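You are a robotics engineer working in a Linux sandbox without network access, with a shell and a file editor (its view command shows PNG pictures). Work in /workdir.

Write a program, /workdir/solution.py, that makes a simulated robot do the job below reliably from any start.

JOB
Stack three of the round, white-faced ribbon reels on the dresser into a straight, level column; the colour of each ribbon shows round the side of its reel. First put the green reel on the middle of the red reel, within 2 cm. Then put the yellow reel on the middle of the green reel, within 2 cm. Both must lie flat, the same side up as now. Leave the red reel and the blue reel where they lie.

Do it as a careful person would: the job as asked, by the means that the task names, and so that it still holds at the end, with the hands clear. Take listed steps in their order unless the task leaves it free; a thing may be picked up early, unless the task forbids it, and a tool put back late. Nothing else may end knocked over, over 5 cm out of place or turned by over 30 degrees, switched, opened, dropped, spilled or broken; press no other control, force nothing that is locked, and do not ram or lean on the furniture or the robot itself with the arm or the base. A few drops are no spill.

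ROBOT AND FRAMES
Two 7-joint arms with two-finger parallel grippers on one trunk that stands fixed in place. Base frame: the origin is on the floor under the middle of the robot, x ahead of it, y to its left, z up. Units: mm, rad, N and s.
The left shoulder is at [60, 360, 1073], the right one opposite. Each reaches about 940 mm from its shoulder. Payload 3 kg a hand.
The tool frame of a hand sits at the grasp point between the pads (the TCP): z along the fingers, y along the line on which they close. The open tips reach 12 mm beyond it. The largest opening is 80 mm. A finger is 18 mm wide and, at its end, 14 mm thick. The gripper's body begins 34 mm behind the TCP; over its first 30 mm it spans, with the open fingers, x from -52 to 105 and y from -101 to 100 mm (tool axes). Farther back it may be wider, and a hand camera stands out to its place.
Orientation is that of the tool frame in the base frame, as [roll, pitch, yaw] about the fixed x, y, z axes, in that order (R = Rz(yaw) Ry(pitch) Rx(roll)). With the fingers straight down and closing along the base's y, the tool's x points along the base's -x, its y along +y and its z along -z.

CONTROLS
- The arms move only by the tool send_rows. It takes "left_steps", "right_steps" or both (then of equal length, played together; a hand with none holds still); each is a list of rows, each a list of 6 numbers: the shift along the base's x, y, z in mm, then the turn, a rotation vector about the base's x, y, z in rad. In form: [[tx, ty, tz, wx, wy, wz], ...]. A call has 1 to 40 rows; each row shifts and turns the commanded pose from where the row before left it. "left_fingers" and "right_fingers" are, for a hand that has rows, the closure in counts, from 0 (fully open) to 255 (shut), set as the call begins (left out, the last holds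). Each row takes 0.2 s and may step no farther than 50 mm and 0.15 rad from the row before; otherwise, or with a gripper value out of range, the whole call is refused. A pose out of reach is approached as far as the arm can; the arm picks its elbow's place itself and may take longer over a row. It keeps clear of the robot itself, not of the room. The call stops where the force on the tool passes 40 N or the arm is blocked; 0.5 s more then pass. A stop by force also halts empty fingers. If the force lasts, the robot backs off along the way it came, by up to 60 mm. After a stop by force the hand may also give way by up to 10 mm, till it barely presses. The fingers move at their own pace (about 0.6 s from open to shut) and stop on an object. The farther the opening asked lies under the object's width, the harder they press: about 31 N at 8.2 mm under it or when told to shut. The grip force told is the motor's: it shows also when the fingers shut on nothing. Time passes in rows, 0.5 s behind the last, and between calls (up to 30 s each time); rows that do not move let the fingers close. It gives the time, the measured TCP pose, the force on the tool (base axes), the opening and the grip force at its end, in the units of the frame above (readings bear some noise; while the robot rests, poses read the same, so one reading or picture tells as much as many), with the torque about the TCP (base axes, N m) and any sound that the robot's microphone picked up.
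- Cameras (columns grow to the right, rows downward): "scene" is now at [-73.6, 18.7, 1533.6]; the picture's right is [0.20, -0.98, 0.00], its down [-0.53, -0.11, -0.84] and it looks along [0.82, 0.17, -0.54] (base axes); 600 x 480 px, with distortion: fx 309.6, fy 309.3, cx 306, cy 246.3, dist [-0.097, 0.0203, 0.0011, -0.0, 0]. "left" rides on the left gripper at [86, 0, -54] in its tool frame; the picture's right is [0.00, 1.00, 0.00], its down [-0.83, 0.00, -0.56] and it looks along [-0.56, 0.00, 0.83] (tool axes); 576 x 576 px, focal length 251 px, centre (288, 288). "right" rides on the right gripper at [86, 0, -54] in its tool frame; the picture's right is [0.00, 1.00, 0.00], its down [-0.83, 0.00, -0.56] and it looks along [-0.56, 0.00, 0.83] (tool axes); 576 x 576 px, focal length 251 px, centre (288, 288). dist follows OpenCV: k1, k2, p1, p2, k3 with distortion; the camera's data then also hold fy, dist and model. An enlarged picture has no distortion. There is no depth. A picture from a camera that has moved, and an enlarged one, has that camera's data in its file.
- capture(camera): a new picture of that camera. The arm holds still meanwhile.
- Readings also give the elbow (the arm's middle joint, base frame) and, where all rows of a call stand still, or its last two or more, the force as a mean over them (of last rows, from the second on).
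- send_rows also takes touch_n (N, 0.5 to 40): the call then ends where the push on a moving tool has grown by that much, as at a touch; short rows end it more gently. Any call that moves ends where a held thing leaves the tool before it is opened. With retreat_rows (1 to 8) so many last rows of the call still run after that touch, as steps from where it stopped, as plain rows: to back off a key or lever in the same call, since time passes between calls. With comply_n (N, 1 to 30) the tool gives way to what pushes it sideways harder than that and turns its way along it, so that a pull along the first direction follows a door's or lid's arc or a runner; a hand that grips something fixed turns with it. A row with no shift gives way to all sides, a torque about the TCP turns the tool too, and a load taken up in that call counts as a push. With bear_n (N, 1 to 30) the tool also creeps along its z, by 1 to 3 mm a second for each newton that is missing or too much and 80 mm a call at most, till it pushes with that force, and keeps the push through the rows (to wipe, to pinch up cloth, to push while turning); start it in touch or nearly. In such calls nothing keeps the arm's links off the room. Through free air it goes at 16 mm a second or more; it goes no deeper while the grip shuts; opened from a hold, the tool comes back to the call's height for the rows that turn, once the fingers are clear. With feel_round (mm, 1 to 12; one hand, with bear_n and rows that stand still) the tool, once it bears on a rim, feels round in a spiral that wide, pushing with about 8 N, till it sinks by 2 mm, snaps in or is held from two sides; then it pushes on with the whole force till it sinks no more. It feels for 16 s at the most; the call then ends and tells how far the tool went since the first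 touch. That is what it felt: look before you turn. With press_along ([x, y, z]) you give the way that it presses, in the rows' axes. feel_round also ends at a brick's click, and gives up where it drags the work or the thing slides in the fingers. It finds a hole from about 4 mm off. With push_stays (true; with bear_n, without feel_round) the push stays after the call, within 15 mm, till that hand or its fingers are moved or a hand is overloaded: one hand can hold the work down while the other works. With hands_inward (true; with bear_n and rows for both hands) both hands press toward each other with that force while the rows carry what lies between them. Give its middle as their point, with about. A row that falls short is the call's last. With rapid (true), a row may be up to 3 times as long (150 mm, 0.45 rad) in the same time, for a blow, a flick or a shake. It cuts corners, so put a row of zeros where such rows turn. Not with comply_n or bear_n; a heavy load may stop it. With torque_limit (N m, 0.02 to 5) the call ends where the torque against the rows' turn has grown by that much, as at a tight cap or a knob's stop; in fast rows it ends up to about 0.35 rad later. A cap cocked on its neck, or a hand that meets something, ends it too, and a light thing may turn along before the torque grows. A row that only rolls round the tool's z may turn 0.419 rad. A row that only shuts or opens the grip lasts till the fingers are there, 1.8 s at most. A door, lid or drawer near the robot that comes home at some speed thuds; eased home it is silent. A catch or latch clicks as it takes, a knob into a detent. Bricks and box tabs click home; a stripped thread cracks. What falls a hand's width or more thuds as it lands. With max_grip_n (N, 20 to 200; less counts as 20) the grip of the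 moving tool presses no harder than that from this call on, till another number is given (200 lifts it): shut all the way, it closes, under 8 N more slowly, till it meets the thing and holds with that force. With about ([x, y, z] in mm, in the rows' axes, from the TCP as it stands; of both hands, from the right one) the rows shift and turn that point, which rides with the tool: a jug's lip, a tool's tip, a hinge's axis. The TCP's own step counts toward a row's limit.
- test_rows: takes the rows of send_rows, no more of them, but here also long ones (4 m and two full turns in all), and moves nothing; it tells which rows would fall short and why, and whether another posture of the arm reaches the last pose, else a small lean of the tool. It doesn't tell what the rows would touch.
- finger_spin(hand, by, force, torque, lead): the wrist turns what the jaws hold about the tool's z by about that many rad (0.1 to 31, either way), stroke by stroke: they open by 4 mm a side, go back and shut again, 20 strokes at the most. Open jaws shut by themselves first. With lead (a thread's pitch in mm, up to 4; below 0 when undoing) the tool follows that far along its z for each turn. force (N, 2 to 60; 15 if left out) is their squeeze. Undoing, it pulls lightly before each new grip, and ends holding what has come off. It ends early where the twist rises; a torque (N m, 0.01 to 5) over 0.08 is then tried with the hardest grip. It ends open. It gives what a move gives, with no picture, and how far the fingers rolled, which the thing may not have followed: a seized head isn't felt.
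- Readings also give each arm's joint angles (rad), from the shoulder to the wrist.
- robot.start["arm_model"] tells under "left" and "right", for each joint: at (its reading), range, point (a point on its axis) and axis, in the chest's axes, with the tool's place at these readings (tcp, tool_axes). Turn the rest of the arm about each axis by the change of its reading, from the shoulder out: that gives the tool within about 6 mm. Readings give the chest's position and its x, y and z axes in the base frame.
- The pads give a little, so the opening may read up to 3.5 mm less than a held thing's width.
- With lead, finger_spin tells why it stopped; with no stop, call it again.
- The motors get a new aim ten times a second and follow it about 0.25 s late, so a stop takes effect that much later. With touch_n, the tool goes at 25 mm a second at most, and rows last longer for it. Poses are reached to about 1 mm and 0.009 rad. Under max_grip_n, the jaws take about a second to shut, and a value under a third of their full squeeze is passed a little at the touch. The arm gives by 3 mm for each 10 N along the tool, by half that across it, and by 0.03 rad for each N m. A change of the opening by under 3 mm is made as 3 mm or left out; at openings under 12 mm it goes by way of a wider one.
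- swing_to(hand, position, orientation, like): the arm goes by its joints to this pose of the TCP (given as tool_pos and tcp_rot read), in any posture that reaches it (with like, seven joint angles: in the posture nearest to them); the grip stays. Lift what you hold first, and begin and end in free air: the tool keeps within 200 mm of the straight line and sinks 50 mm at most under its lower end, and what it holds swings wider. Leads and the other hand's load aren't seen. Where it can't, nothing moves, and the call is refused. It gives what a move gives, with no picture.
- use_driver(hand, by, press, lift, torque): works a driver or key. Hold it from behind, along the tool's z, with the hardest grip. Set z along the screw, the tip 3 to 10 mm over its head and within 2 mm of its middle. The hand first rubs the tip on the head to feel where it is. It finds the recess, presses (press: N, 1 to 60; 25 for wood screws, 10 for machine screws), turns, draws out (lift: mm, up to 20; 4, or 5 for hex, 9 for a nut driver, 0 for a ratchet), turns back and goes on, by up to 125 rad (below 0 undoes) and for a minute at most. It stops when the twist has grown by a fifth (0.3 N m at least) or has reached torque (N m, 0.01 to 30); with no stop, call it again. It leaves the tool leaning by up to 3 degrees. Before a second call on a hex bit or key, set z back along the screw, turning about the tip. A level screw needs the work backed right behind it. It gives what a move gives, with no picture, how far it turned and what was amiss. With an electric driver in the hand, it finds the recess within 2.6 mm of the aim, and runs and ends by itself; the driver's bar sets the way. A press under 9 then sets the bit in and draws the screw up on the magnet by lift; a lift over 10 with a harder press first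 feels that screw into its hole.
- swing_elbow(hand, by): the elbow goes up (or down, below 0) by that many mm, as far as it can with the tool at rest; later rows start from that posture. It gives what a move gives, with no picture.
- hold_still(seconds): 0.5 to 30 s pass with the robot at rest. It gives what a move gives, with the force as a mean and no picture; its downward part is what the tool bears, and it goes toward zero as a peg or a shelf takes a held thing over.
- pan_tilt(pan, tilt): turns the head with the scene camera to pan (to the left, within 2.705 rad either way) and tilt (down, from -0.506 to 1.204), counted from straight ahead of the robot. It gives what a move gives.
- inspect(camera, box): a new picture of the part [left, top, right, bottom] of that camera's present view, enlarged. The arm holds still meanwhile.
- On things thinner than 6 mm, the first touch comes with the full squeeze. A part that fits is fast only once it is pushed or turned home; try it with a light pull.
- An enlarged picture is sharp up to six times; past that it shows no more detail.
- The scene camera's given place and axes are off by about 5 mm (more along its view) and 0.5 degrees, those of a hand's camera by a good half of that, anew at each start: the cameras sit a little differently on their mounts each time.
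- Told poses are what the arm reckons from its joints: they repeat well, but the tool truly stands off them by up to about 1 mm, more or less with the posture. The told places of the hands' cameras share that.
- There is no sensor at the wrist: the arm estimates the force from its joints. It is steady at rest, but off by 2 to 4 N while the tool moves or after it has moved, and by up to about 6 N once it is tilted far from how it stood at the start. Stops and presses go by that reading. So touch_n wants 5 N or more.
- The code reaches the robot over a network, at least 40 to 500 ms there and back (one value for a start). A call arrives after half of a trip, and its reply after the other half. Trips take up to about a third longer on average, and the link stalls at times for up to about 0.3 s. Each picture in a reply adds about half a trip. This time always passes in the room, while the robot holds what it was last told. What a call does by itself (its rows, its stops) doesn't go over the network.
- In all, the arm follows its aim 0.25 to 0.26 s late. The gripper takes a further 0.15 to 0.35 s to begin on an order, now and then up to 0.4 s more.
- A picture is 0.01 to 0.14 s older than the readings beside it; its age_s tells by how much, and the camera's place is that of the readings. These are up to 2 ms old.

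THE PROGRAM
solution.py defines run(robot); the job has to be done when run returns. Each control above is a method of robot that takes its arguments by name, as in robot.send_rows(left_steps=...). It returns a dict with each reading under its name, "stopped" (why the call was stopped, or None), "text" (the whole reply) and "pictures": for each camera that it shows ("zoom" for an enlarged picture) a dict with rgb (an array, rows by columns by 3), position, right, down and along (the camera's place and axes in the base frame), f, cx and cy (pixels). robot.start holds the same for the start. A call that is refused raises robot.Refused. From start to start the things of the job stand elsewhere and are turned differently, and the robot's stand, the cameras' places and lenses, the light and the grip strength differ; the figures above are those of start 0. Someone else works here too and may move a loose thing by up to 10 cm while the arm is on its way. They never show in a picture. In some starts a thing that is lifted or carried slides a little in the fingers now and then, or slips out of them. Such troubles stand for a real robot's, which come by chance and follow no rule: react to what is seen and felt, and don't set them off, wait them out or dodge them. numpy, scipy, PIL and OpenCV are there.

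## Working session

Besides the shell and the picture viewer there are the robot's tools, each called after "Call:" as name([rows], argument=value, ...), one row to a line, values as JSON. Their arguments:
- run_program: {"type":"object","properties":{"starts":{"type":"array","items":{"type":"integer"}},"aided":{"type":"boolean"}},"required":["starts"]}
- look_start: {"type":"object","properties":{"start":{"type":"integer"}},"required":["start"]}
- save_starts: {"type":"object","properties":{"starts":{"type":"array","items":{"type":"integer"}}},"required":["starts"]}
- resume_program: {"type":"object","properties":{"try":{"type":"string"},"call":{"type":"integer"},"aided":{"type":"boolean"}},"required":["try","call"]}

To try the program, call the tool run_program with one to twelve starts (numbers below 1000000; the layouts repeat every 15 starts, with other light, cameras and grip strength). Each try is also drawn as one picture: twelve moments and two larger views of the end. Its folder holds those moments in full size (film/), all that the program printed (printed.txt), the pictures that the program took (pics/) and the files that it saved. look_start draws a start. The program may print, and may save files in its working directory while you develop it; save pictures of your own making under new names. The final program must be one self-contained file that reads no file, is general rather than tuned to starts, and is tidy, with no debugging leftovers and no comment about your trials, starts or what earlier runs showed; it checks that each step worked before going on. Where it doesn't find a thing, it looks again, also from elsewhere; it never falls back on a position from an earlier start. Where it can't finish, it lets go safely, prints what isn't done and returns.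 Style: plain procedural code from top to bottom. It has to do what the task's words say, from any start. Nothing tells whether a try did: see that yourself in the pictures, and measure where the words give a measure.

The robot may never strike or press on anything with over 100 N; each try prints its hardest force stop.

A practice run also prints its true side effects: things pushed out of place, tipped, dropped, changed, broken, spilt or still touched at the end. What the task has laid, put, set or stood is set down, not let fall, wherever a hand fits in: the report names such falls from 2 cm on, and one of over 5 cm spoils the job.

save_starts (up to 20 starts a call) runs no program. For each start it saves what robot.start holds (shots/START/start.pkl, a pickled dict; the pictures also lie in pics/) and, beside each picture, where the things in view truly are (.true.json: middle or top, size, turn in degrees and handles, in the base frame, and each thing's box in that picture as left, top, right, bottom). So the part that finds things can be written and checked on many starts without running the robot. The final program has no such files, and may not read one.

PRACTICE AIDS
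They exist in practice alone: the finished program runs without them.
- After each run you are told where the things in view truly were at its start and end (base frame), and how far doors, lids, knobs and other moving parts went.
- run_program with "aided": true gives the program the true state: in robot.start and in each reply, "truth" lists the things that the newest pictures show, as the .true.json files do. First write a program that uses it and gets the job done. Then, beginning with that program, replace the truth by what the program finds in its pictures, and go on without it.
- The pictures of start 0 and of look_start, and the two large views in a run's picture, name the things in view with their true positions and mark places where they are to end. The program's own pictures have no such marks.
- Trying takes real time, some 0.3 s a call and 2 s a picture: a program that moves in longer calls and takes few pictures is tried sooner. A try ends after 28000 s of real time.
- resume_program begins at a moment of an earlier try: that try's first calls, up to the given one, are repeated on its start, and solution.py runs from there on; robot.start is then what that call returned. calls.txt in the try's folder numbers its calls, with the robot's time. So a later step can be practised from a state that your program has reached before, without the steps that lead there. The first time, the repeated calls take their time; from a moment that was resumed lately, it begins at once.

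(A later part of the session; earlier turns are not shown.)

Call:
run_program(starts=[108,109,110,111,112,113,114,115,116,117,118,119])

```text
start 108: the program ran to its end; ended at 136 s after 98 calls; force stops 0; side effects: none; picture: runs/021_start108/film.png
truly, at the start (base frame, mm): ribbon reel middle [611.0, 241.0, 869.0], turned -108.0 degrees; ribbon reel middle [658.0, 59.0, 869.0], turned 90.0 degrees; ribbon reel middle [846.0, -152.0, 869.0], turned -36.0 degrees; spare gift tag middle [600.0, -176.0, 864.0], turned -5.0 degrees; spare gift tag middle [596.0, -173.0, 862.0], turned 0.0 degrees; spare gift tag middle [592.0, -170.0, 861.0], turned -10.0 degrees; spare gift tag middle [600.0, -46.0, 864.0], turned -5.0 degrees; spare gift tag middle [596.0, -43.0, 862.0], turned 0.0 degrees; spare gift tag middle [592.0, -40.0, 861.0], turned -10.0 degrees; ribbon reel middle [722.0, -180.0, 869.0], turned -90.0 degrees; pencil middle [833.0, 166.0, 949.0], turned -29.0 degrees; pen middle [836.0, 135.0, 935.0], turned 29.0 degrees; marker pen middle [863.0, 167.0, 931.0], turned 17.0 degrees; pen middle [885.0, 164.0, 935.0], turned -152.0 degrees; pen middle [859.0, 122.0, 935.0], turned 91.0 degrees; pen pot middle [861.0, 150.0, 909.0], turned -90.0 degrees
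truly, at the end (base frame, mm): ribbon reel middle [657.0, 60.0, 887.0], turned -126.0 degrees; ribbon reel middle [658.0, 59.0, 869.0], turned 90.0 degrees; ribbon reel middle [658.0, 61.0, 905.0], turned -16.0 degrees; spare gift tag middle [600.0, -176.0, 864.0], turned -5.0 degrees; spare gift tag middle [596.0, -173.0, 862.0], turned 0.0 degrees; spare gift tag middle [592.0, -170.0, 861.0], turned -10.0 degrees; pencil middle [833.0, 166.0, 949.0], turned -29.0 degrees; pen middle [836.0, 135.0, 935.0], turned 29.0 degrees; ribbon reel middle [722.0, -180.0, 869.0], turned -90.0 degrees; marker pen middle [863.0, 167.0, 931.0], turned 17.0 degrees; pen middle [859.0, 122.0, 935.0], turned 91.0 degrees; spare gift tag middle [592.0, -40.0, 861.0], turned -10.0 degrees; spare gift tag middle [596.0, -43.0, 862.0], turned 0.0 degrees; spare gift tag middle [600.0, -46.0, 864.0], turned -5.0 degrees; pen middle [885.0, 164.0, 935.0], turned -152.0 degrees; pen pot middle [861.0, 150.0, 909.0], turned -90.0 degrees
truly, parts that move: top left dresser drawer slides from 0 (shut) to 343 (open) mm: 0 at the start, 0 to 0 on the way, 0 at the end; top right dresser drawer slides from 0 (shut) to 343 (open) mm: 0 at the start, 0 to 0 on the way, 0 at the end
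stack: the green reel, with the left hand
the green reel is not to be seen where it was
stack: the green reel, with the left hand
stack: the yellow reel, with the right hand
done: the green reel lies on the red one, 1 mm off its middle
done: the yellow reel lies on the green one, 1 mm off its middle

start 109: the program ran to its end; ended at 89 s after 68 calls; force stops 0; side effects: none; picture: runs/021_start109/film.png
truly, at the start (base frame, mm): ribbon reel middle [659.0, 253.0, 869.0], turned -168.0 degrees; ribbon reel middle [711.0, -72.0, 869.0], turned 51.0 degrees; ribbon reel middle [824.0, -195.0, 869.0], turned 176.0 degrees; spare gift tag middle [670.0, -281.0, 861.0], turned -10.0 degrees; spare gift tag middle [674.0, -284.0, 862.0], turned 0.0 degrees; spare gift tag middle [678.0, -287.0, 864.0], turned -5.0 degrees; spare gift tag middle [674.0, -154.0, 862.0], turned 0.0 degrees; spare gift tag middle [678.0, -157.0, 864.0], turned -5.0 degrees; spare gift tag middle [670.0, -151.0, 861.0], turned -10.0 degrees; ribbon reel middle [800.0, -291.0, 869.0], turned -90.0 degrees; top right dresser drawer middle [711.0, -274.0, 735.0], slid to 0.0 (shut 0.0, open 343.0); pencil middle [833.0, 116.0, 949.0], turned -29.0 degrees; pen middle [836.0, 85.0, 935.0], turned 29.0 degrees; marker pen middle [863.0, 117.0, 931.0], turned 17.0 degrees; pen middle [859.0, 72.0, 935.0], turned 91.0 degrees
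truly, at the end (base frame, mm): ribbon reel middle [711.0, -72.0, 887.0], turned 168.0 degrees; ribbon reel middle [711.0, -72.0, 869.0], turned 51.0 degrees; ribbon reel middle [711.0, -72.0, 905.0], turned 173.0 degrees; spare gift tag middle [670.0, -281.0, 861.0], turned -10.0 degrees; spare gift tag middle [674.0, -284.0, 862.0], turned 0.0 degrees; spare gift tag middle [678.0, -287.0, 864.0], turned -5.0 degrees; pencil middle [833.0, 116.0, 949.0], turned -29.0 degrees; spare gift tag middle [678.0, -157.0, 864.0], turned -5.0 degrees; spare gift tag middle [674.0, -154.0, 862.0], turned 0.0 degrees; spare gift tag middle [670.0, -151.0, 861.0], turned -10.0 degrees; pen middle [836.0, 85.0, 935.0], turned 29.0 degrees; ribbon reel middle [800.0, -291.0, 869.0], turned -90.0 degrees; marker pen middle [863.0, 117.0, 931.0], turned 17.0 degrees; pen middle [859.0, 72.0, 935.0], turned 91.0 degrees; pen middle [885.0, 114.0, 935.0], turned -152.0 degrees; pen pot middle [861.0, 100.0, 909.0], turned -90.0 degrees
truly, parts that move: top right dresser drawer slides from 0 (shut) to 343 (open) mm: 0 at the start, 0 to 0 on the way, 0 at the end; top left dresser drawer slides from 0 (shut) to 343 (open) mm: 0 at the start, 0 to 0 on the way, 0 at the end
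stack: the green reel, with the left hand
stack: the yellow reel, with the right hand
done: the green reel lies on the red one, 1 mm off its middle
done: the yellow reel lies on the green one, 0 mm off its middle

start 110: the program ran to its end; ended at 76 s after 65 calls; force stops 0; side effects: none; picture: runs/021_start110/film.png
truly, at the start (base frame, mm): ribbon reel middle [667.0, 105.0, 869.0], turned -128.0 degrees; ribbon reel middle [807.0, -59.0, 869.0], turned 78.0 degrees; ribbon reel middle [864.0, -217.0, 869.0], turned -113.0 degrees; spare gift tag middle [720.0, -199.0, 861.0], turned -10.0 degrees; spare gift tag middle [724.0, -202.0, 862.0], turned 0.0 degrees; pencil middle [883.0, 116.0, 949.0], turned -29.0 degrees; spare gift tag middle [728.0, -205.0, 864.0], turned -5.0 degrees; spare gift tag middle [720.0, -329.0, 861.0], turned -10.0 degrees; pen middle [886.0, 85.0, 935.0], turned 29.0 degrees; spare gift tag middle [724.0, -332.0, 862.0], turned 0.0 degrees; spare gift tag middle [728.0, -335.0, 864.0], turned -5.0 degrees; marker pen middle [913.0, 117.0, 931.0], turned 17.0 degrees; pen middle [909.0, 72.0, 935.0], turned 91.0 degrees; pen middle [935.0, 114.0, 935.0], turned -152.0 degrees; pen pot middle [911.0, 100.0, 909.0], turned -90.0 degrees; pencil middle [938.0, 84.0, 949.0], turned 150.0 degrees
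truly, at the end (base frame, mm): ribbon reel middle [807.0, -59.0, 887.0], turned -134.0 degrees; ribbon reel middle [807.0, -59.0, 869.0], turned 78.0 degrees; ribbon reel middle [805.0, -58.0, 905.0], turned -102.0 degrees; spare gift tag middle [720.0, -329.0, 861.0], turned -10.0 degrees; spare gift tag middle [724.0, -332.0, 862.0], turned 0.0 degrees; spare gift tag middle [728.0, -335.0, 864.0], turned -5.0 degrees; spare gift tag middle [724.0, -202.0, 862.0], turned 0.0 degrees; spare gift tag middle [728.0, -205.0, 864.0], turned -5.0 degrees; spare gift tag middle [720.0, -199.0, 861.0], turned -10.0 degrees; pencil middle [883.0, 116.0, 949.0], turned -29.0 degrees; pen middle [886.0, 85.0, 935.0], turned 29.0 degrees; ribbon reel middle [850.0, -339.0, 869.0], turned -90.0 degrees; marker pen middle [913.0, 117.0, 931.0], turned 17.0 degrees; pen middle [909.0, 72.0, 935.0], turned 91.0 degrees; pen middle [935.0, 114.0, 935.0], turned -152.0 degrees; pen pot middle [911.0, 100.0, 909.0], turned -90.0 degrees
truly, parts that move: top left dresser drawer slides from 0 (shut) to 343 (open) mm: 0 at the start, 0 to 0 on the way, 0 at the end; top right dresser drawer slides from 0 (shut) to 343 (open) mm: 0 at the start, 0 to 0 on the way, 0 at the end
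stack: the green reel, with the left hand
stack: the yellow reel, with the right hand
done: the green reel lies on the red one, 1 mm off its middle
done: the yellow reel lies on the green one, 2 mm off its middle

start 111: the program ran to its end; ended at 174 s after 113 calls; force stops 0; side effects: none; picture: runs/021_start111/film.png
truly, at the start (base frame, mm): ribbon reel middle [629.0, 252.0, 869.0], turned -109.0 degrees; ribbon reel middle [749.0, 158.0, 869.0], turned 28.0 degrees; ribbon reel middle [844.0, -13.0, 869.0], turned 125.0 degrees; spare gift tag middle [720.0, -111.0, 861.0], turned -10.0 degrees; spare gift tag middle [724.0, -114.0, 862.0], turned 0.0 degrees; spare gift tag middle [728.0, -117.0, 864.0], turned -5.0 degrees; spare gift tag middle [724.0, 16.0, 862.0], turned 0.0 degrees; spare gift tag middle [728.0, 13.0, 864.0], turned -5.0 degrees; spare gift tag middle [720.0, 19.0, 861.0], turned -10.0 degrees; ribbon reel middle [850.0, -121.0, 869.0], turned -90.0 degrees
truly, at the end (base frame, mm): ribbon reel middle [749.0, 158.0, 887.0], turned -114.0 degrees; ribbon reel middle [749.0, 157.0, 869.0], turned 28.0 degrees; ribbon reel middle [749.0, 158.0, 905.0], turned 122.0 degrees; spare gift tag middle [720.0, 19.0, 861.0], turned -10.0 degrees; pencil middle [883.0, 166.0, 949.0], turned -29.0 degrees; spare gift tag middle [724.0, 16.0, 862.0], turned 0.0 degrees; spare gift tag middle [728.0, 13.0, 864.0], turned -5.0 degrees; pen middle [886.0, 135.0, 935.0], turned 29.0 degrees; spare gift tag middle [728.0, -117.0, 864.0], turned -5.0 degrees; spare gift tag middle [724.0, -114.0, 862.0], turned 0.0 degrees; spare gift tag middle [720.0, -111.0, 861.0], turned -10.0 degrees; marker pen middle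 [913.0, 167.0, 931.0], turned 17.0 degrees; pen middle [909.0, 122.0, 935.0], turned 91.0 degrees; pen pot middle [911.0, 150.0, 909.0], turned -90.0 degrees; pen middle [935.0, 164.0, 935.0], turned -152.0 degrees; pencil middle [938.0, 134.0, 949.0], turned 150.0 degrees
truly, parts that move: top left dresser drawer slides from 0 (shut) to 343 (open) mm: 0 at the start, 0 to 0 on the way, 0 at the end; second left dresser drawer slides from 0 (shut) to 343 (open) mm: 0 at the start, 0 to 0 on the way, 0 at the end
stack: the green reel, with the left hand
stack: the yellow reel, with the left hand
the yellow reel lies where this hand can't grip it
stack: the yellow reel, with the left hand
the yellow reel lies where this hand can't grip it
stack: the yellow reel, with the right hand
done: the green reel lies on the red one, 2 mm off its middle
done: the yellow reel lies on the green one, 0 mm off its middle

start 112: the program ran to its end; ended at 75 s after 66 calls; force stops 0; side effects: none; picture: runs/021_start112/film.png
truly, at the start (base frame, mm): ribbon reel middle [826.0, 92.0, 869.0], turned -67.0 degrees; ribbon reel middle [807.0, -24.0, 869.0], turned -12.0 degrees; ribbon reel middle [915.0, -218.0, 869.0], turned -14.0 degrees; spare gift tag middle [770.0, -302.0, 861.0], turned -10.0 degrees; spare gift tag middle [774.0, -305.0, 862.0], turned 0.0 degrees; spare gift tag middle [778.0, -308.0, 864.0], turned -5.0 degrees; spare gift tag middle [770.0, -172.0, 861.0], turned -10.0 degrees; spare gift tag middle [774.0, -175.0, 862.0], turned 0.0 degrees; spare gift tag middle [778.0, -178.0, 864.0], turned -5.0 degrees; ribbon reel middle [900.0, -312.0, 869.0], turned -90.0 degrees; top right dresser drawer middle [811.0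, -274.0, 735.0], slid to 0.0 (shut 0.0, open 343.0); pencil middle [933.0, 116.0, 949.0], turned -29.0 degrees; pen middle [936.0, 85.0, 935.0], turned 29.0 degrees
truly, at the end (base frame, mm): ribbon reel middle [805.0, -22.0, 887.0], turned -75.0 degrees; ribbon reel middle [807.0, -24.0, 869.0], turned -12.0 degrees; ribbon reel middle [802.0, -21.0, 905.0], turned -22.0 degrees; spare gift tag middle [770.0, -302.0, 861.0], turned -10.0 degrees; spare gift tag middle [774.0, -305.0, 862.0], turned 0.0 degrees; spare gift tag middle [778.0, -308.0, 864.0], turned -5.0 degrees; spare gift tag middle [770.0, -172.0, 861.0], turned -10.0 degrees; spare gift tag middle [774.0, -175.0, 862.0], turned 0.0 degrees; spare gift tag middle [778.0, -178.0, 864.0], turned -5.0 degrees; pencil middle [933.0, 116.0, 949.0], turned -29.0 degrees; pen middle [936.0, 85.0, 935.0], turned 29.0 degrees; ribbon reel middle [900.0, -312.0, 869.0], turned -90.0 degrees
truly, parts that move: top right dresser drawer slides from 0 (shut) to 343 (open) mm: 0 at the start, 0 to 0 on the way, 0 at the end; top left dresser drawer slides from 0 (shut) to 343 (open) mm: 0 at the start, 0 to 0 on the way, 0 at the end; second left dresser drawer slides from 0 (shut) to 343 (open) mm: 0 at the start, 0 to 0 on the way, 0 at the end
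stack: the green reel, with the left hand
stack: the yellow reel, with the right hand
done: the green reel lies on the red one, 2 mm off its middle
done: the yellow reel lies on the green one, 4 mm off its middle

start 113: the program ran to its end; ended at 129 s after 97 calls; force stops 0; side effects: none; picture: runs/021_start113/film.png
truly, at the start (base frame, mm): ribbon reel middle [693.0, 176.0, 869.0], turned 89.0 degrees; ribbon reel middle [722.0, 88.0, 869.0], turned 111.0 degrees; ribbon reel middle [844.0, -128.0, 869.0], turned 84.0 degrees; spare gift tag middle [678.0, -289.0, 864.0], turned -5.0 degrees; spare gift tag middle [674.0, -286.0, 862.0], turned 0.0 degrees; spare gift tag middle [670.0, -283.0, 861.0], turned -10.0 degrees; spare gift tag middle [678.0, -159.0, 864.0], turned -5.0 degrees; spare gift tag middle [674.0, -156.0, 862.0], turned 0.0 degrees; spare gift tag middle [670.0, -153.0, 861.0], turned -10.0 degrees; ribbon reel middle [800.0, -293.0, 869.0], turned -90.0 degrees; pencil middle [833.0, 166.0, 949.0], turned -29.0 degrees; top right dresser drawer middle [711.0, -224.0, 735.0], slid to 0.0 (shut 0.0, open 343.0); pen middle [836.0, 135.0, 935.0], turned 29.0 degrees; ruler middle [920.0, -100.0, 861.0], turned -88.0 degrees; marker pen middle [863.0, 167.0, 931.0], turned 17.0 degrees; pen middle [859.0, 122.0, 935.0], turned 91.0 degrees
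truly, at the end (base frame, mm): ribbon reel middle [722.0, 88.0, 887.0], turned 91.0 degrees; ribbon reel middle [722.0, 88.0, 869.0], turned 111.0 degrees; ribbon reel middle [723.0, 88.0, 905.0], turned 77.0 degrees; spare gift tag middle [670.0, -283.0, 861.0], turned -10.0 degrees; spare gift tag middle [674.0, -286.0, 862.0], turned 0.0 degrees; spare gift tag middle [678.0, -289.0, 864.0], turned -5.0 degrees; pencil middle [833.0, 166.0, 949.0], turned -29.0 degrees; spare gift tag middle [678.0, -159.0, 864.0], turned -5.0 degrees; pen middle [836.0, 135.0, 935.0], turned 29.0 degrees; spare gift tag middle [674.0, -156.0, 862.0], turned 0.0 degrees; spare gift tag middle [670.0, -153.0, 861.0], turned -10.0 degrees; marker pen middle [863.0, 167.0, 931.0], turned 17.0 degrees; pen middle [859.0, 122.0, 935.0], turned 91.0 degrees; ribbon reel middle [800.0, -293.0, 869.0], turned -90.0 degrees; pen middle [885.0, 164.0, 935.0], turned -152.0 degrees; pen pot middle [861.0, 150.0, 909.0], turned -90.0 degrees
truly, parts that move: top right dresser drawer slides from 0 (shut) to 343 (open) mm: 0 at the start, 0 to 0 on the way, 0 at the end; top left dresser drawer slides from 0 (shut) to 343 (open) mm: 0 at the start, 0 to 0 on the way, 0 at the end; second left dresser drawer slides from 0 (shut) to 343 (open) mm: 0 at the start, 0 to 0 on the way, 0 at the end; second right dresser drawer slides from 0 (shut) to 343 (open) mm: 0 at the start, 0 to 0 on the way, 0 at the end
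stack: the green reel, with the left hand
stack: the yellow reel, with the right hand
the fingers did not get hold of the yellow reel
stack: the yellow reel, with the right hand
done: the green reel lies on the red one, 1 mm off its middle
done: the yellow reel lies on the green one, 1 mm off its middle

start 114: the program ran to its end; ended at 103 s after 92 calls; force stops 0; side effects: none; picture: runs/021_start114/film.png
truly, at the start (base frame, mm): ribbon reel middle [808.0, 107.0, 869.0], turned 23.0 degrees; ribbon reel middle [749.0, -24.0, 869.0], turned 65.0 degrees; ribbon reel middle [870.0, -121.0, 869.0], turned -172.0 degrees; spare gift tag middle [720.0, -243.0, 861.0], turned -10.0 degrees; spare gift tag middle [724.0, -246.0, 862.0], turned 0.0 degrees; spare gift tag middle [728.0, -249.0, 864.0], turned -5.0 degrees; spare gift tag middle [720.0, -113.0, 861.0], turned -10.0 degrees; spare gift tag middle [724.0, -116.0, 862.0], turned 0.0 degrees; spare gift tag middle [728.0, -119.0, 864.0], turned -5.0 degrees; pencil middle [883.0, 166.0, 949.0], turned -29.0 degrees; pen middle [886.0, 135.0, 935.0], turned 29.0 degrees; pen middle [909.0, 122.0, 935.0], turned 91.0 degrees; ribbon reel middle [850.0, -253.0, 869.0], turned -90.0 degrees; marker pen middle [913.0, 167.0, 931.0], turned 17.0 degrees; pencil middle [938.0, 134.0, 949.0], turned 150.0 degrees; pen pot middle [911.0, 150.0, 909.0], turned -90.0 degrees
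truly, at the end (base frame, mm): ribbon reel middle [749.0, -24.0, 887.0], turned 8.0 degrees; ribbon reel middle [749.0, -24.0, 869.0], turned 65.0 degrees; ribbon reel middle [751.0, -23.0, 905.0], turned -163.0 degrees; spare gift tag middle [720.0, -243.0, 861.0], turned -10.0 degrees; spare gift tag middle [724.0, -246.0, 862.0], turned 0.0 degrees; spare gift tag middle [728.0, -249.0, 864.0], turned -5.0 degrees; pencil middle [883.0, 166.0, 949.0], turned -29.0 degrees; pen middle [886.0, 135.0, 935.0], turned 29.0 degrees; spare gift tag middle [728.0, -119.0, 864.0], turned -5.0 degrees; spare gift tag middle [724.0, -116.0, 862.0], turned 0.0 degrees; spare gift tag middle [720.0, -113.0, 861.0], turned -10.0 degrees; marker pen middle [913.0, 167.0, 931.0], turned 17.0 degrees; pen middle [909.0, 122.0, 935.0], turned 91.0 degrees; ribbon reel middle [850.0, -253.0, 869.0], turned -90.0 degrees; pen pot middle [911.0, 150.0, 909.0], turned -90.0 degrees; pen middle [935.0, 164.0, 935.0], turned -152.0 degrees
truly, parts that move: top left dresser drawer slides from 0 (shut) to 343 (open) mm: 0 at the start, 0 to 0 on the way, 0 at the end; second left dresser drawer slides from 0 (shut) to 343 (open) mm: 0 at the start, 0 to 0 on the way, 0 at the end; top right dresser drawer slides from 0 (shut) to 343 (open) mm: 0 at the start, 0 to 0 on the way, 0 at the end
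stack: the green reel, with the left hand
the green reel is not to be seen where it was
stack: the green reel, with the left hand
stack: the yellow reel, with the right hand
done: the green reel lies on the red one, 1 mm off its middle
done: the yellow reel lies on the green one, 1 mm off its middle

start 115: the program ran to its end; ended at 113 s after 79 calls; force stops 0; side effects: none; picture: runs/021_start115/film.png
truly, at the start (base frame, mm): ribbon reel middle [632.0, 246.0, 869.0], turned 17.0 degrees; ribbon reel middle [774.0, 166.0, 869.0], turned -48.0 degrees; ribbon reel middle [859.0, -64.0, 869.0], turned -30.0 degrees; spare gift tag middle [728.0, -185.0, 864.0], turned -5.0 degrees; spare gift tag middle [724.0, -182.0, 862.0], turned 0.0 degrees; spare gift tag middle [720.0, -179.0, 861.0], turned -10.0 degrees; spare gift tag middle [728.0, -55.0, 864.0], turned -5.0 degrees; spare gift tag middle [724.0, -52.0, 862.0], turned 0.0 degrees; spare gift tag middle [720.0, -49.0, 861.0], turned -10.0 degrees; ribbon reel middle [850.0, -189.0, 869.0], turned -90.0 degrees; top right dresser drawer middle [761.0, -274.0, 735.0], slid to 0.0 (shut 0.0, open 343.0); pencil middle [883.0, 116.0, 949.0], turned -29.0 degrees; ruler middle [970.0, -150.0, 861.0], turned -88.0 degrees; pen middle [886.0, 85.0, 935.0], turned 29.0 degrees; pen middle [909.0, 72.0, 935.0], turned 91.0 degrees
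truly, at the end (base frame, mm): ribbon reel middle [773.0, 167.0, 887.0], turned 12.0 degrees; ribbon reel middle [774.0, 166.0, 869.0], turned -48.0 degrees; ribbon reel middle [773.0, 167.0, 905.0], turned -14.0 degrees; spare gift tag middle [728.0, -185.0, 864.0], turned -5.0 degrees; spare gift tag middle [724.0, -182.0, 862.0], turned 0.0 degrees; spare gift tag middle [720.0, -179.0, 861.0], turned -10.0 degrees; pencil middle [883.0, 116.0, 949.0], turned -29.0 degrees; pen middle [886.0, 85.0, 935.0], turned 29.0 degrees; spare gift tag middle [720.0, -49.0, 861.0], turned -10.0 degrees; spare gift tag middle [724.0, -52.0, 862.0], turned 0.0 degrees; spare gift tag middle [728.0, -55.0, 864.0], turned -5.0 degrees; marker pen middle [913.0, 117.0, 931.0], turned 17.0 degrees; pen middle [909.0, 72.0, 935.0], turned 91.0 degrees; ribbon reel middle [850.0, -189.0, 869.0], turned -90.0 degrees; pen middle [935.0, 114.0, 935.0], turned -152.0 degrees; pen pot middle [911.0, 100.0, 909.0], turned -90.0 degrees
truly, parts that move: top right dresser drawer slides from 0 (shut) to 343 (open) mm: 0 at the start, 0 to 0 on the way, 0 at the end; top left dresser drawer slides from 0 (shut) to 343 (open) mm: 0 at the start, 0 to 0 on the way, 0 at the end; second left dresser drawer slides from 0 (shut) to 343 (open) mm: 0 at the start, 0 to 0 on the way, 0 at the end
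stack: the green reel, with the left hand
stack: the yellow reel, with the right hand
done: the green reel lies on the red one, 2 mm off its middle
done: the yellow reel lies on the green one, 1 mm off its middle

start 116: the program ran to its end; ended at 84 s after 70 calls; force stops 0; side effects: none; picture: runs/021_start116/film.png
truly, at the start (base frame, mm): ribbon reel middle [734.0, 119.0, 869.0], turned -120.0 degrees; ribbon reel middle [707.0, -11.0, 869.0], turned 89.0 degrees; ribbon reel middle [776.0, -124.0, 869.0], turned -168.0 degrees; spare gift tag middle [678.0, -210.0, 864.0], turned -5.0 degrees; spare gift tag middle [674.0, -207.0, 862.0], turned 0.0 degrees; spare gift tag middle [670.0, -204.0, 861.0], turned -10.0 degrees; spare gift tag middle [670.0, -334.0, 861.0], turned -10.0 degrees; spare gift tag middle [674.0, -337.0, 862.0], turned 0.0 degrees; spare gift tag middle [678.0, -340.0, 864.0], turned -5.0 degrees; ribbon reel middle [800.0, -344.0, 869.0], turned -90.0 degrees; pencil middle [833.0, 116.0, 949.0], turned -29.0 degrees; pen middle [836.0, 85.0, 935.0], turned 29.0 degrees; marker pen middle [863.0, 117.0, 931.0], turned 17.0 degrees; ruler middle [920.0, -150.0, 861.0], turned -88.0 degrees; pen middle [859.0, 72.0, 935.0], turned 91.0 degrees; pen middle [885.0, 114.0, 935.0], turned -152.0 degrees
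truly, at the end (base frame, mm): ribbon reel middle [707.0, -10.0, 887.0], turned -129.0 degrees; ribbon reel middle [707.0, -11.0, 869.0], turned 89.0 degrees; ribbon reel middle [708.0, -10.0, 905.0], turned 178.0 degrees; spare gift tag middle [670.0, -334.0, 861.0], turned -10.0 degrees; spare gift tag middle [674.0, -337.0, 862.0], turned 0.0 degrees; spare gift tag middle [678.0, -340.0, 864.0], turned -5.0 degrees; spare gift tag middle [678.0, -210.0, 864.0], turned -5.0 degrees; spare gift tag middle [674.0, -207.0, 862.0], turned 0.0 degrees; spare gift tag middle [670.0, -204.0, 861.0], turned -10.0 degrees; pencil middle [833.0, 116.0, 949.0], turned -29.0 degrees; pen middle [836.0, 85.0, 935.0], turned 29.0 degrees; ribbon reel middle [800.0, -344.0, 869.0], turned -90.0 degrees; marker pen middle [863.0, 117.0, 931.0], turned 17.0 degrees; pen middle [859.0, 72.0, 935.0], turned 91.0 degrees; pen middle [885.0, 114.0, 935.0], turned -152.0 degrees; pen pot middle [861.0, 100.0, 909.0], turned -90.0 degrees
truly, parts that move: top left dresser drawer slides from 0 (shut) to 343 (open) mm: 0 at the start, 0 to 0 on the way, 0 at the end; top right dresser drawer slides from 0 (shut) to 343 (open) mm: 0 at the start, 0 to 0 on the way, 0 at the end
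stack: the green reel, with the left hand
stack: the yellow reel, with the right hand
done: the green reel lies on the red one, 1 mm off its middle
done: the yellow reel lies on the green one, 1 mm off its middle

start 117: the program ran to its end; ended at 118 s after 104 calls; force stops 0; side effects: none; picture: runs/021_start117/film.png
truly, at the start (base frame, mm): ribbon reel middle [650.0, 197.0, 869.0], turned -150.0 degrees; ribbon reel middle [737.0, -30.0, 869.0], turned 94.0 degrees; ribbon reel middle [867.0, -46.0, 869.0], turned -57.0 degrees; spare gift tag middle [641.0, -170.0, 861.0], turned -10.0 degrees; spare gift tag middle [645.0, -173.0, 862.0], turned 0.0 degrees; spare gift tag middle [649.0, -176.0, 864.0], turned -5.0 degrees; spare gift tag middle [649.0, -46.0, 864.0], turned -5.0 degrees; spare gift tag middle [645.0, -43.0, 862.0], turned 0.0 degrees; spare gift tag middle [641.0, -40.0, 861.0], turned -10.0 degrees; ribbon reel middle [771.0, -180.0, 869.0], turned -90.0 degrees; pencil middle [883.0, 166.0, 949.0], turned -29.0 degrees; pen middle [886.0, 135.0, 935.0], turned 29.0 degrees; marker pen middle [913.0, 167.0, 931.0], turned 17.0 degrees; pen middle [909.0, 122.0, 935.0], turned 91.0 degrees
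truly, at the end (base frame, mm): ribbon reel middle [737.0, -29.0, 887.0], turned -164.0 degrees; ribbon reel middle [737.0, -30.0, 869.0], turned 94.0 degrees; ribbon reel middle [739.0, -29.0, 905.0], turned -60.0 degrees; spare gift tag middle [649.0, -176.0, 864.0], turned -5.0 degrees; spare gift tag middle [645.0, -173.0, 862.0], turned 0.0 degrees; spare gift tag middle [641.0, -170.0, 861.0], turned -10.0 degrees; pencil middle [883.0, 166.0, 949.0], turned -29.0 degrees; spare gift tag middle [641.0, -40.0, 861.0], turned -10.0 degrees; ribbon reel middle [771.0, -180.0, 869.0], turned -90.0 degrees; spare gift tag middle [645.0, -43.0, 862.0], turned 0.0 degrees; pen middle [886.0, 135.0, 935.0], turned 29.0 degrees; spare gift tag middle [649.0, -46.0, 864.0], turned -5.0 degrees; marker pen middle [913.0, 167.0, 931.0], turned 17.0 degrees; pen middle [909.0, 122.0, 935.0], turned 91.0 degrees; pen pot middle [911.0, 150.0, 909.0], turned -90.0 degrees; pen middle [935.0, 164.0, 935.0], turned -152.0 degrees
truly, parts that move: top left dresser drawer slides from 0 (shut) to 343 (open) mm: 0 at the start, 0 to 0 on the way, 0 at the end; top right dresser drawer slides from 0 (shut) to 343 (open) mm: 0 at the start, 0 to 0 on the way, 0 at the end
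stack: the green reel, with the left hand
the left hand stopped in row 6 (left hand): the held thing left the tool; the commanded pose is now the measured one
stack: the green reel, with the left hand
stack: the yellow reel, with the right hand
done: the green reel lies on the red one, 1 mm off its middle
done: the yellow reel lies on the green one, 1 mm off its middle

start 118: the program ran to its end; ended at 87 s after 73 calls; force stops 0; side effects: none; picture: runs/021_start118/film.png
truly, at the start (base frame, mm): ribbon reel middle [833.0, 203.0, 869.0], turned -147.0 degrees; ribbon reel middle [650.0, 79.0, 869.0], turned -152.0 degrees; ribbon reel middle [862.0, -293.0, 869.0], turned -135.0 degrees; spare gift tag middle [720.0, -238.0, 861.0], turned -10.0 degrees; spare gift tag middle [724.0, -241.0, 862.0], turned 0.0 degrees; spare gift tag middle [728.0, -244.0, 864.0], turned -5.0 degrees; pencil middle [883.0, 116.0, 949.0], turned -29.0 degrees; pen middle [886.0, 85.0, 935.0], turned 29.0 degrees; spare gift tag middle [720.0, -368.0, 861.0], turned -10.0 degrees; spare gift tag middle [724.0, -371.0, 862.0], turned 0.0 degrees; spare gift tag middle [728.0, -374.0, 864.0], turned -5.0 degrees; marker pen middle [913.0, 117.0, 931.0], turned 17.0 degrees; pen middle [909.0, 72.0, 935.0], turned 91.0 degrees; pen pot middle [911.0, 100.0, 909.0], turned -90.0 degrees; pen middle [935.0, 114.0, 935.0], turned -152.0 degrees; pencil middle [938.0, 85.0, 949.0], turned 150.0 degrees
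truly, at the end (base frame, mm): ribbon reel middle [650.0, 79.0, 887.0], turned -161.0 degrees; ribbon reel middle [650.0, 79.0, 869.0], turned -152.0 degrees; ribbon reel middle [651.0, 79.0, 905.0], turned -142.0 degrees; spare gift tag middle [720.0, -368.0, 861.0], turned -10.0 degrees; spare gift tag middle [724.0, -371.0, 862.0], turned 0.0 degrees; spare gift tag middle [728.0, -374.0, 864.0], turned -5.0 degrees; spare gift tag middle [720.0, -238.0, 861.0], turned -10.0 degrees; spare gift tag middle [724.0, -241.0, 862.0], turned 0.0 degrees; spare gift tag middle [728.0, -244.0, 864.0], turned -5.0 degrees; pencil middle [883.0, 116.0, 949.0], turned -29.0 degrees; pen middle [886.0, 85.0, 935.0], turned 29.0 degrees; ribbon reel middle [850.0, -378.0, 869.0], turned -90.0 degrees; marker pen middle [913.0, 117.0, 931.0], turned 17.0 degrees; pen middle [909.0, 72.0, 935.0], turned 91.0 degrees; pen middle [935.0, 114.0, 935.0], turned -152.0 degrees; pen pot middle [911.0, 100.0, 909.0], turned -90.0 degrees
truly, parts that move: top left dresser drawer slides from 0 (shut) to 343 (open) mm: 0 at the start, 0 to 0 on the way, 0 at the end; top right dresser drawer slides from 0 (shut) to 343 (open) mm: 0 at the start, 0 to 0 on the way, 0 at the end; second right dresser drawer slides from 0 (shut) to 343 (open) mm: 0 at the start, 0 to 0 on the way, 0 at the end; second left dresser drawer slides from 0 (shut) to 343 (open) mm: 0 at the start, 0 to 0 on the way, 0 at the end
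stack: the green reel, with the left hand
stack: the yellow reel, with the right hand
done: the green reel lies on the red one, 1 mm off its middle
done: the yellow reel lies on the green one, 1 mm off its middle

start 119: the program ran to its end; ended at 96 s after 77 calls; force stops 0; side effects: none; picture: runs/021_start119/film.png
truly, at the start (base frame, mm): ribbon reel middle [629.0, 202.0, 869.0], turned 171.0 degrees; ribbon reel middle [758.0, 185.0, 869.0], turned -137.0 degrees; ribbon reel middle [825.0, -63.0, 869.0], turned 95.0 degrees; spare gift tag middle [670.0, -44.0, 861.0], turned -10.0 degrees; spare gift tag middle [674.0, -47.0, 862.0], turned 0.0 degrees; spare gift tag middle [678.0, -50.0, 864.0], turned -5.0 degrees; spare gift tag middle [670.0, -174.0, 861.0], turned -10.0 degrees; spare gift tag middle [674.0, -177.0, 862.0], turned 0.0 degrees; spare gift tag middle [678.0, -180.0, 864.0], turned -5.0 degrees; pencil middle [833.0, 116.0, 949.0], turned -29.0 degrees; ribbon reel middle [800.0, -184.0, 869.0], turned -90.0 degrees; pen middle [836.0, 85.0, 935.0], turned 29.0 degrees; marker pen middle [863.0, 117.0, 931.0], turned 17.0 degrees; pen middle [885.0, 114.0, 935.0], turned -152.0 degrees; pen pot middle [861.0, 100.0, 909.0], turned -90.0 degrees; pen middle [859.0, 72.0, 935.0], turned 91.0 degrees
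truly, at the end (base frame, mm): ribbon reel middle [758.0, 185.0, 887.0], turned 173.0 degrees; ribbon reel middle [758.0, 185.0, 869.0], turned -137.0 degrees; ribbon reel middle [760.0, 185.0, 905.0], turned 102.0 degrees; spare gift tag middle [678.0, -180.0, 864.0], turned -5.0 degrees; spare gift tag middle [674.0, -177.0, 862.0], turned 0.0 degrees; spare gift tag middle [670.0, -174.0, 861.0], turned -10.0 degrees; pencil middle [833.0, 116.0, 949.0], turned -29.0 degrees; pen middle [836.0, 85.0, 935.0], turned 29.0 degrees; marker pen middle [863.0, 117.0, 931.0], turned 17.0 degrees; pen middle [859.0, 72.0, 935.0], turned 91.0 degrees; pen middle [885.0, 114.0, 935.0], turned -152.0 degrees; spare gift tag middle [670.0, -44.0, 861.0], turned -10.0 degrees; spare gift tag middle [674.0, -47.0, 862.0], turned 0.0 degrees; pen pot middle [861.0, 100.0, 909.0], turned -90.0 degrees; spare gift tag middle [678.0, -50.0, 864.0], turned -5.0 degrees; pencil middle [888.0, 84.0, 949.0], turned 150.0 degrees
truly, parts that move: top left dresser drawer slides from 0 (shut) to 343 (open) mm: 0 at the start, 0 to 0 on the way, 0 at the end
stack: the green reel, with the left hand
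stack: the yellow reel, with the left hand
done: the green reel lies on the red one, 1 mm off its middle
done: the yellow reel lies on the green one, 2 mm off its middle
```

```bash
cd /workdir && ls && cmp main.py solution.py && cat runs/021_start111/printed.txt && cat runs/021_start111/calls.txt | cut -c1-200 | head -80
```

```text
data.py
devfoot.py
m.png
m2.png
m_left0.png
m_left1.png
m_right0.png
m_right1.png
m_scene0.png
m_scene1.png
main.py
main_v1.py
main_v2.py
o1.txt
o2.txt
perc.py
pics
prof.png
prof.py
runs
sabot.py
shots
solution.py
start0
stats.npy
t1.py
t10.py
t11.py
t12.py
t13.py
t14.py
t15.py
t2.py
t3.py
t4.py
t5.py
t6.py
t7.py
t8.py
t9.py
tab.py
tr.sh
stack: the green reel, with the left hand
stack: the yellow reel, with the left hand
the yellow reel lies where this hand can't grip it
stack: the yellow reel, with the left hand
the yellow reel lies where this hand can't grip it
stack: the yellow reel, with the right hand
done: the green reel lies on the red one, 2 mm off its middle
done: the yellow reel lies on the green one, 0 mm off its middle
1 1.6 s pan_tilt
2 4.2 s send_rows
3 4.6 s capture
4 5.3 s inspect
5 6.0 s inspect
6 6.7 s capture
7 7.5 s inspect
8 8.2 s inspect
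9 8.9 s capture
10 9.6 s inspect
11 10.3 s inspect
12 15.9 s send_rows
13 17.4 s send_rows
14 19.0 s send_rows
15 20.2 s send_rows
16 20.7 s capture
17 21.4 s inspect
18 23.5 s send_rows
19 24.8 s send_rows
20 28.9 s send_rows
21 30.0 s send_rows
22 32.7 s send_rows
23 34.3 s send_rows
24 36.0 s send_rows
25 38.0 s send_rows
26 39.4 s send_rows
27 40.0 s capture
28 40.6 s inspect
29 42.5 s send_rows
30 46.4 s send_rows
31 48.9 s send_rows
32 50.9 s send_rows
33 53.1 s send_rows
34 54.9 s send_rows
35 56.2 s send_rows
36 56.6 s capture
37 57.3 s inspect
38 58.0 s inspect
39 58.6 s capture
40 59.3 s inspect
41 60.0 s inspect
42 60.7 s capture
43 61.3 s inspect
44 62.0 s inspect
45 67.8 s send_rows
46 70.2 s send_rows
47 72.1 s send_rows
48 74.1 s send_rows
49 74.6 s capture
50 75.3 s inspect
51 78.1 s send_rows
52 81.3 s send_rows
53 83.0 s send_rows
54 84.3 s send_rows
55 84.7 s capture
56 85.5 s inspect
57 86.2 s inspect
58 86.8 s capture
59 87.5 s inspect
60 88.3 s inspect
61 89.0 s capture
62 89.7 s inspect
63 90.4 s inspect
64 96.3 s send_rows
65 97.8 s send_rows
66 100.1 s send_rows
67 101.9 s send_rows
68 102.5 s capture
69 103.1 s inspect
70 105.0 s send_rows
71 108.0 s send_rows
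72 110.4 s send_rows
73 111.7 s send_rows
74 112.2 s capture
75 112.9 s inspect
76 113.6 s inspect
77 114.3 s capture
78 114.9 s inspect
79 115.6 s inspect
80 116.4 s capture
```

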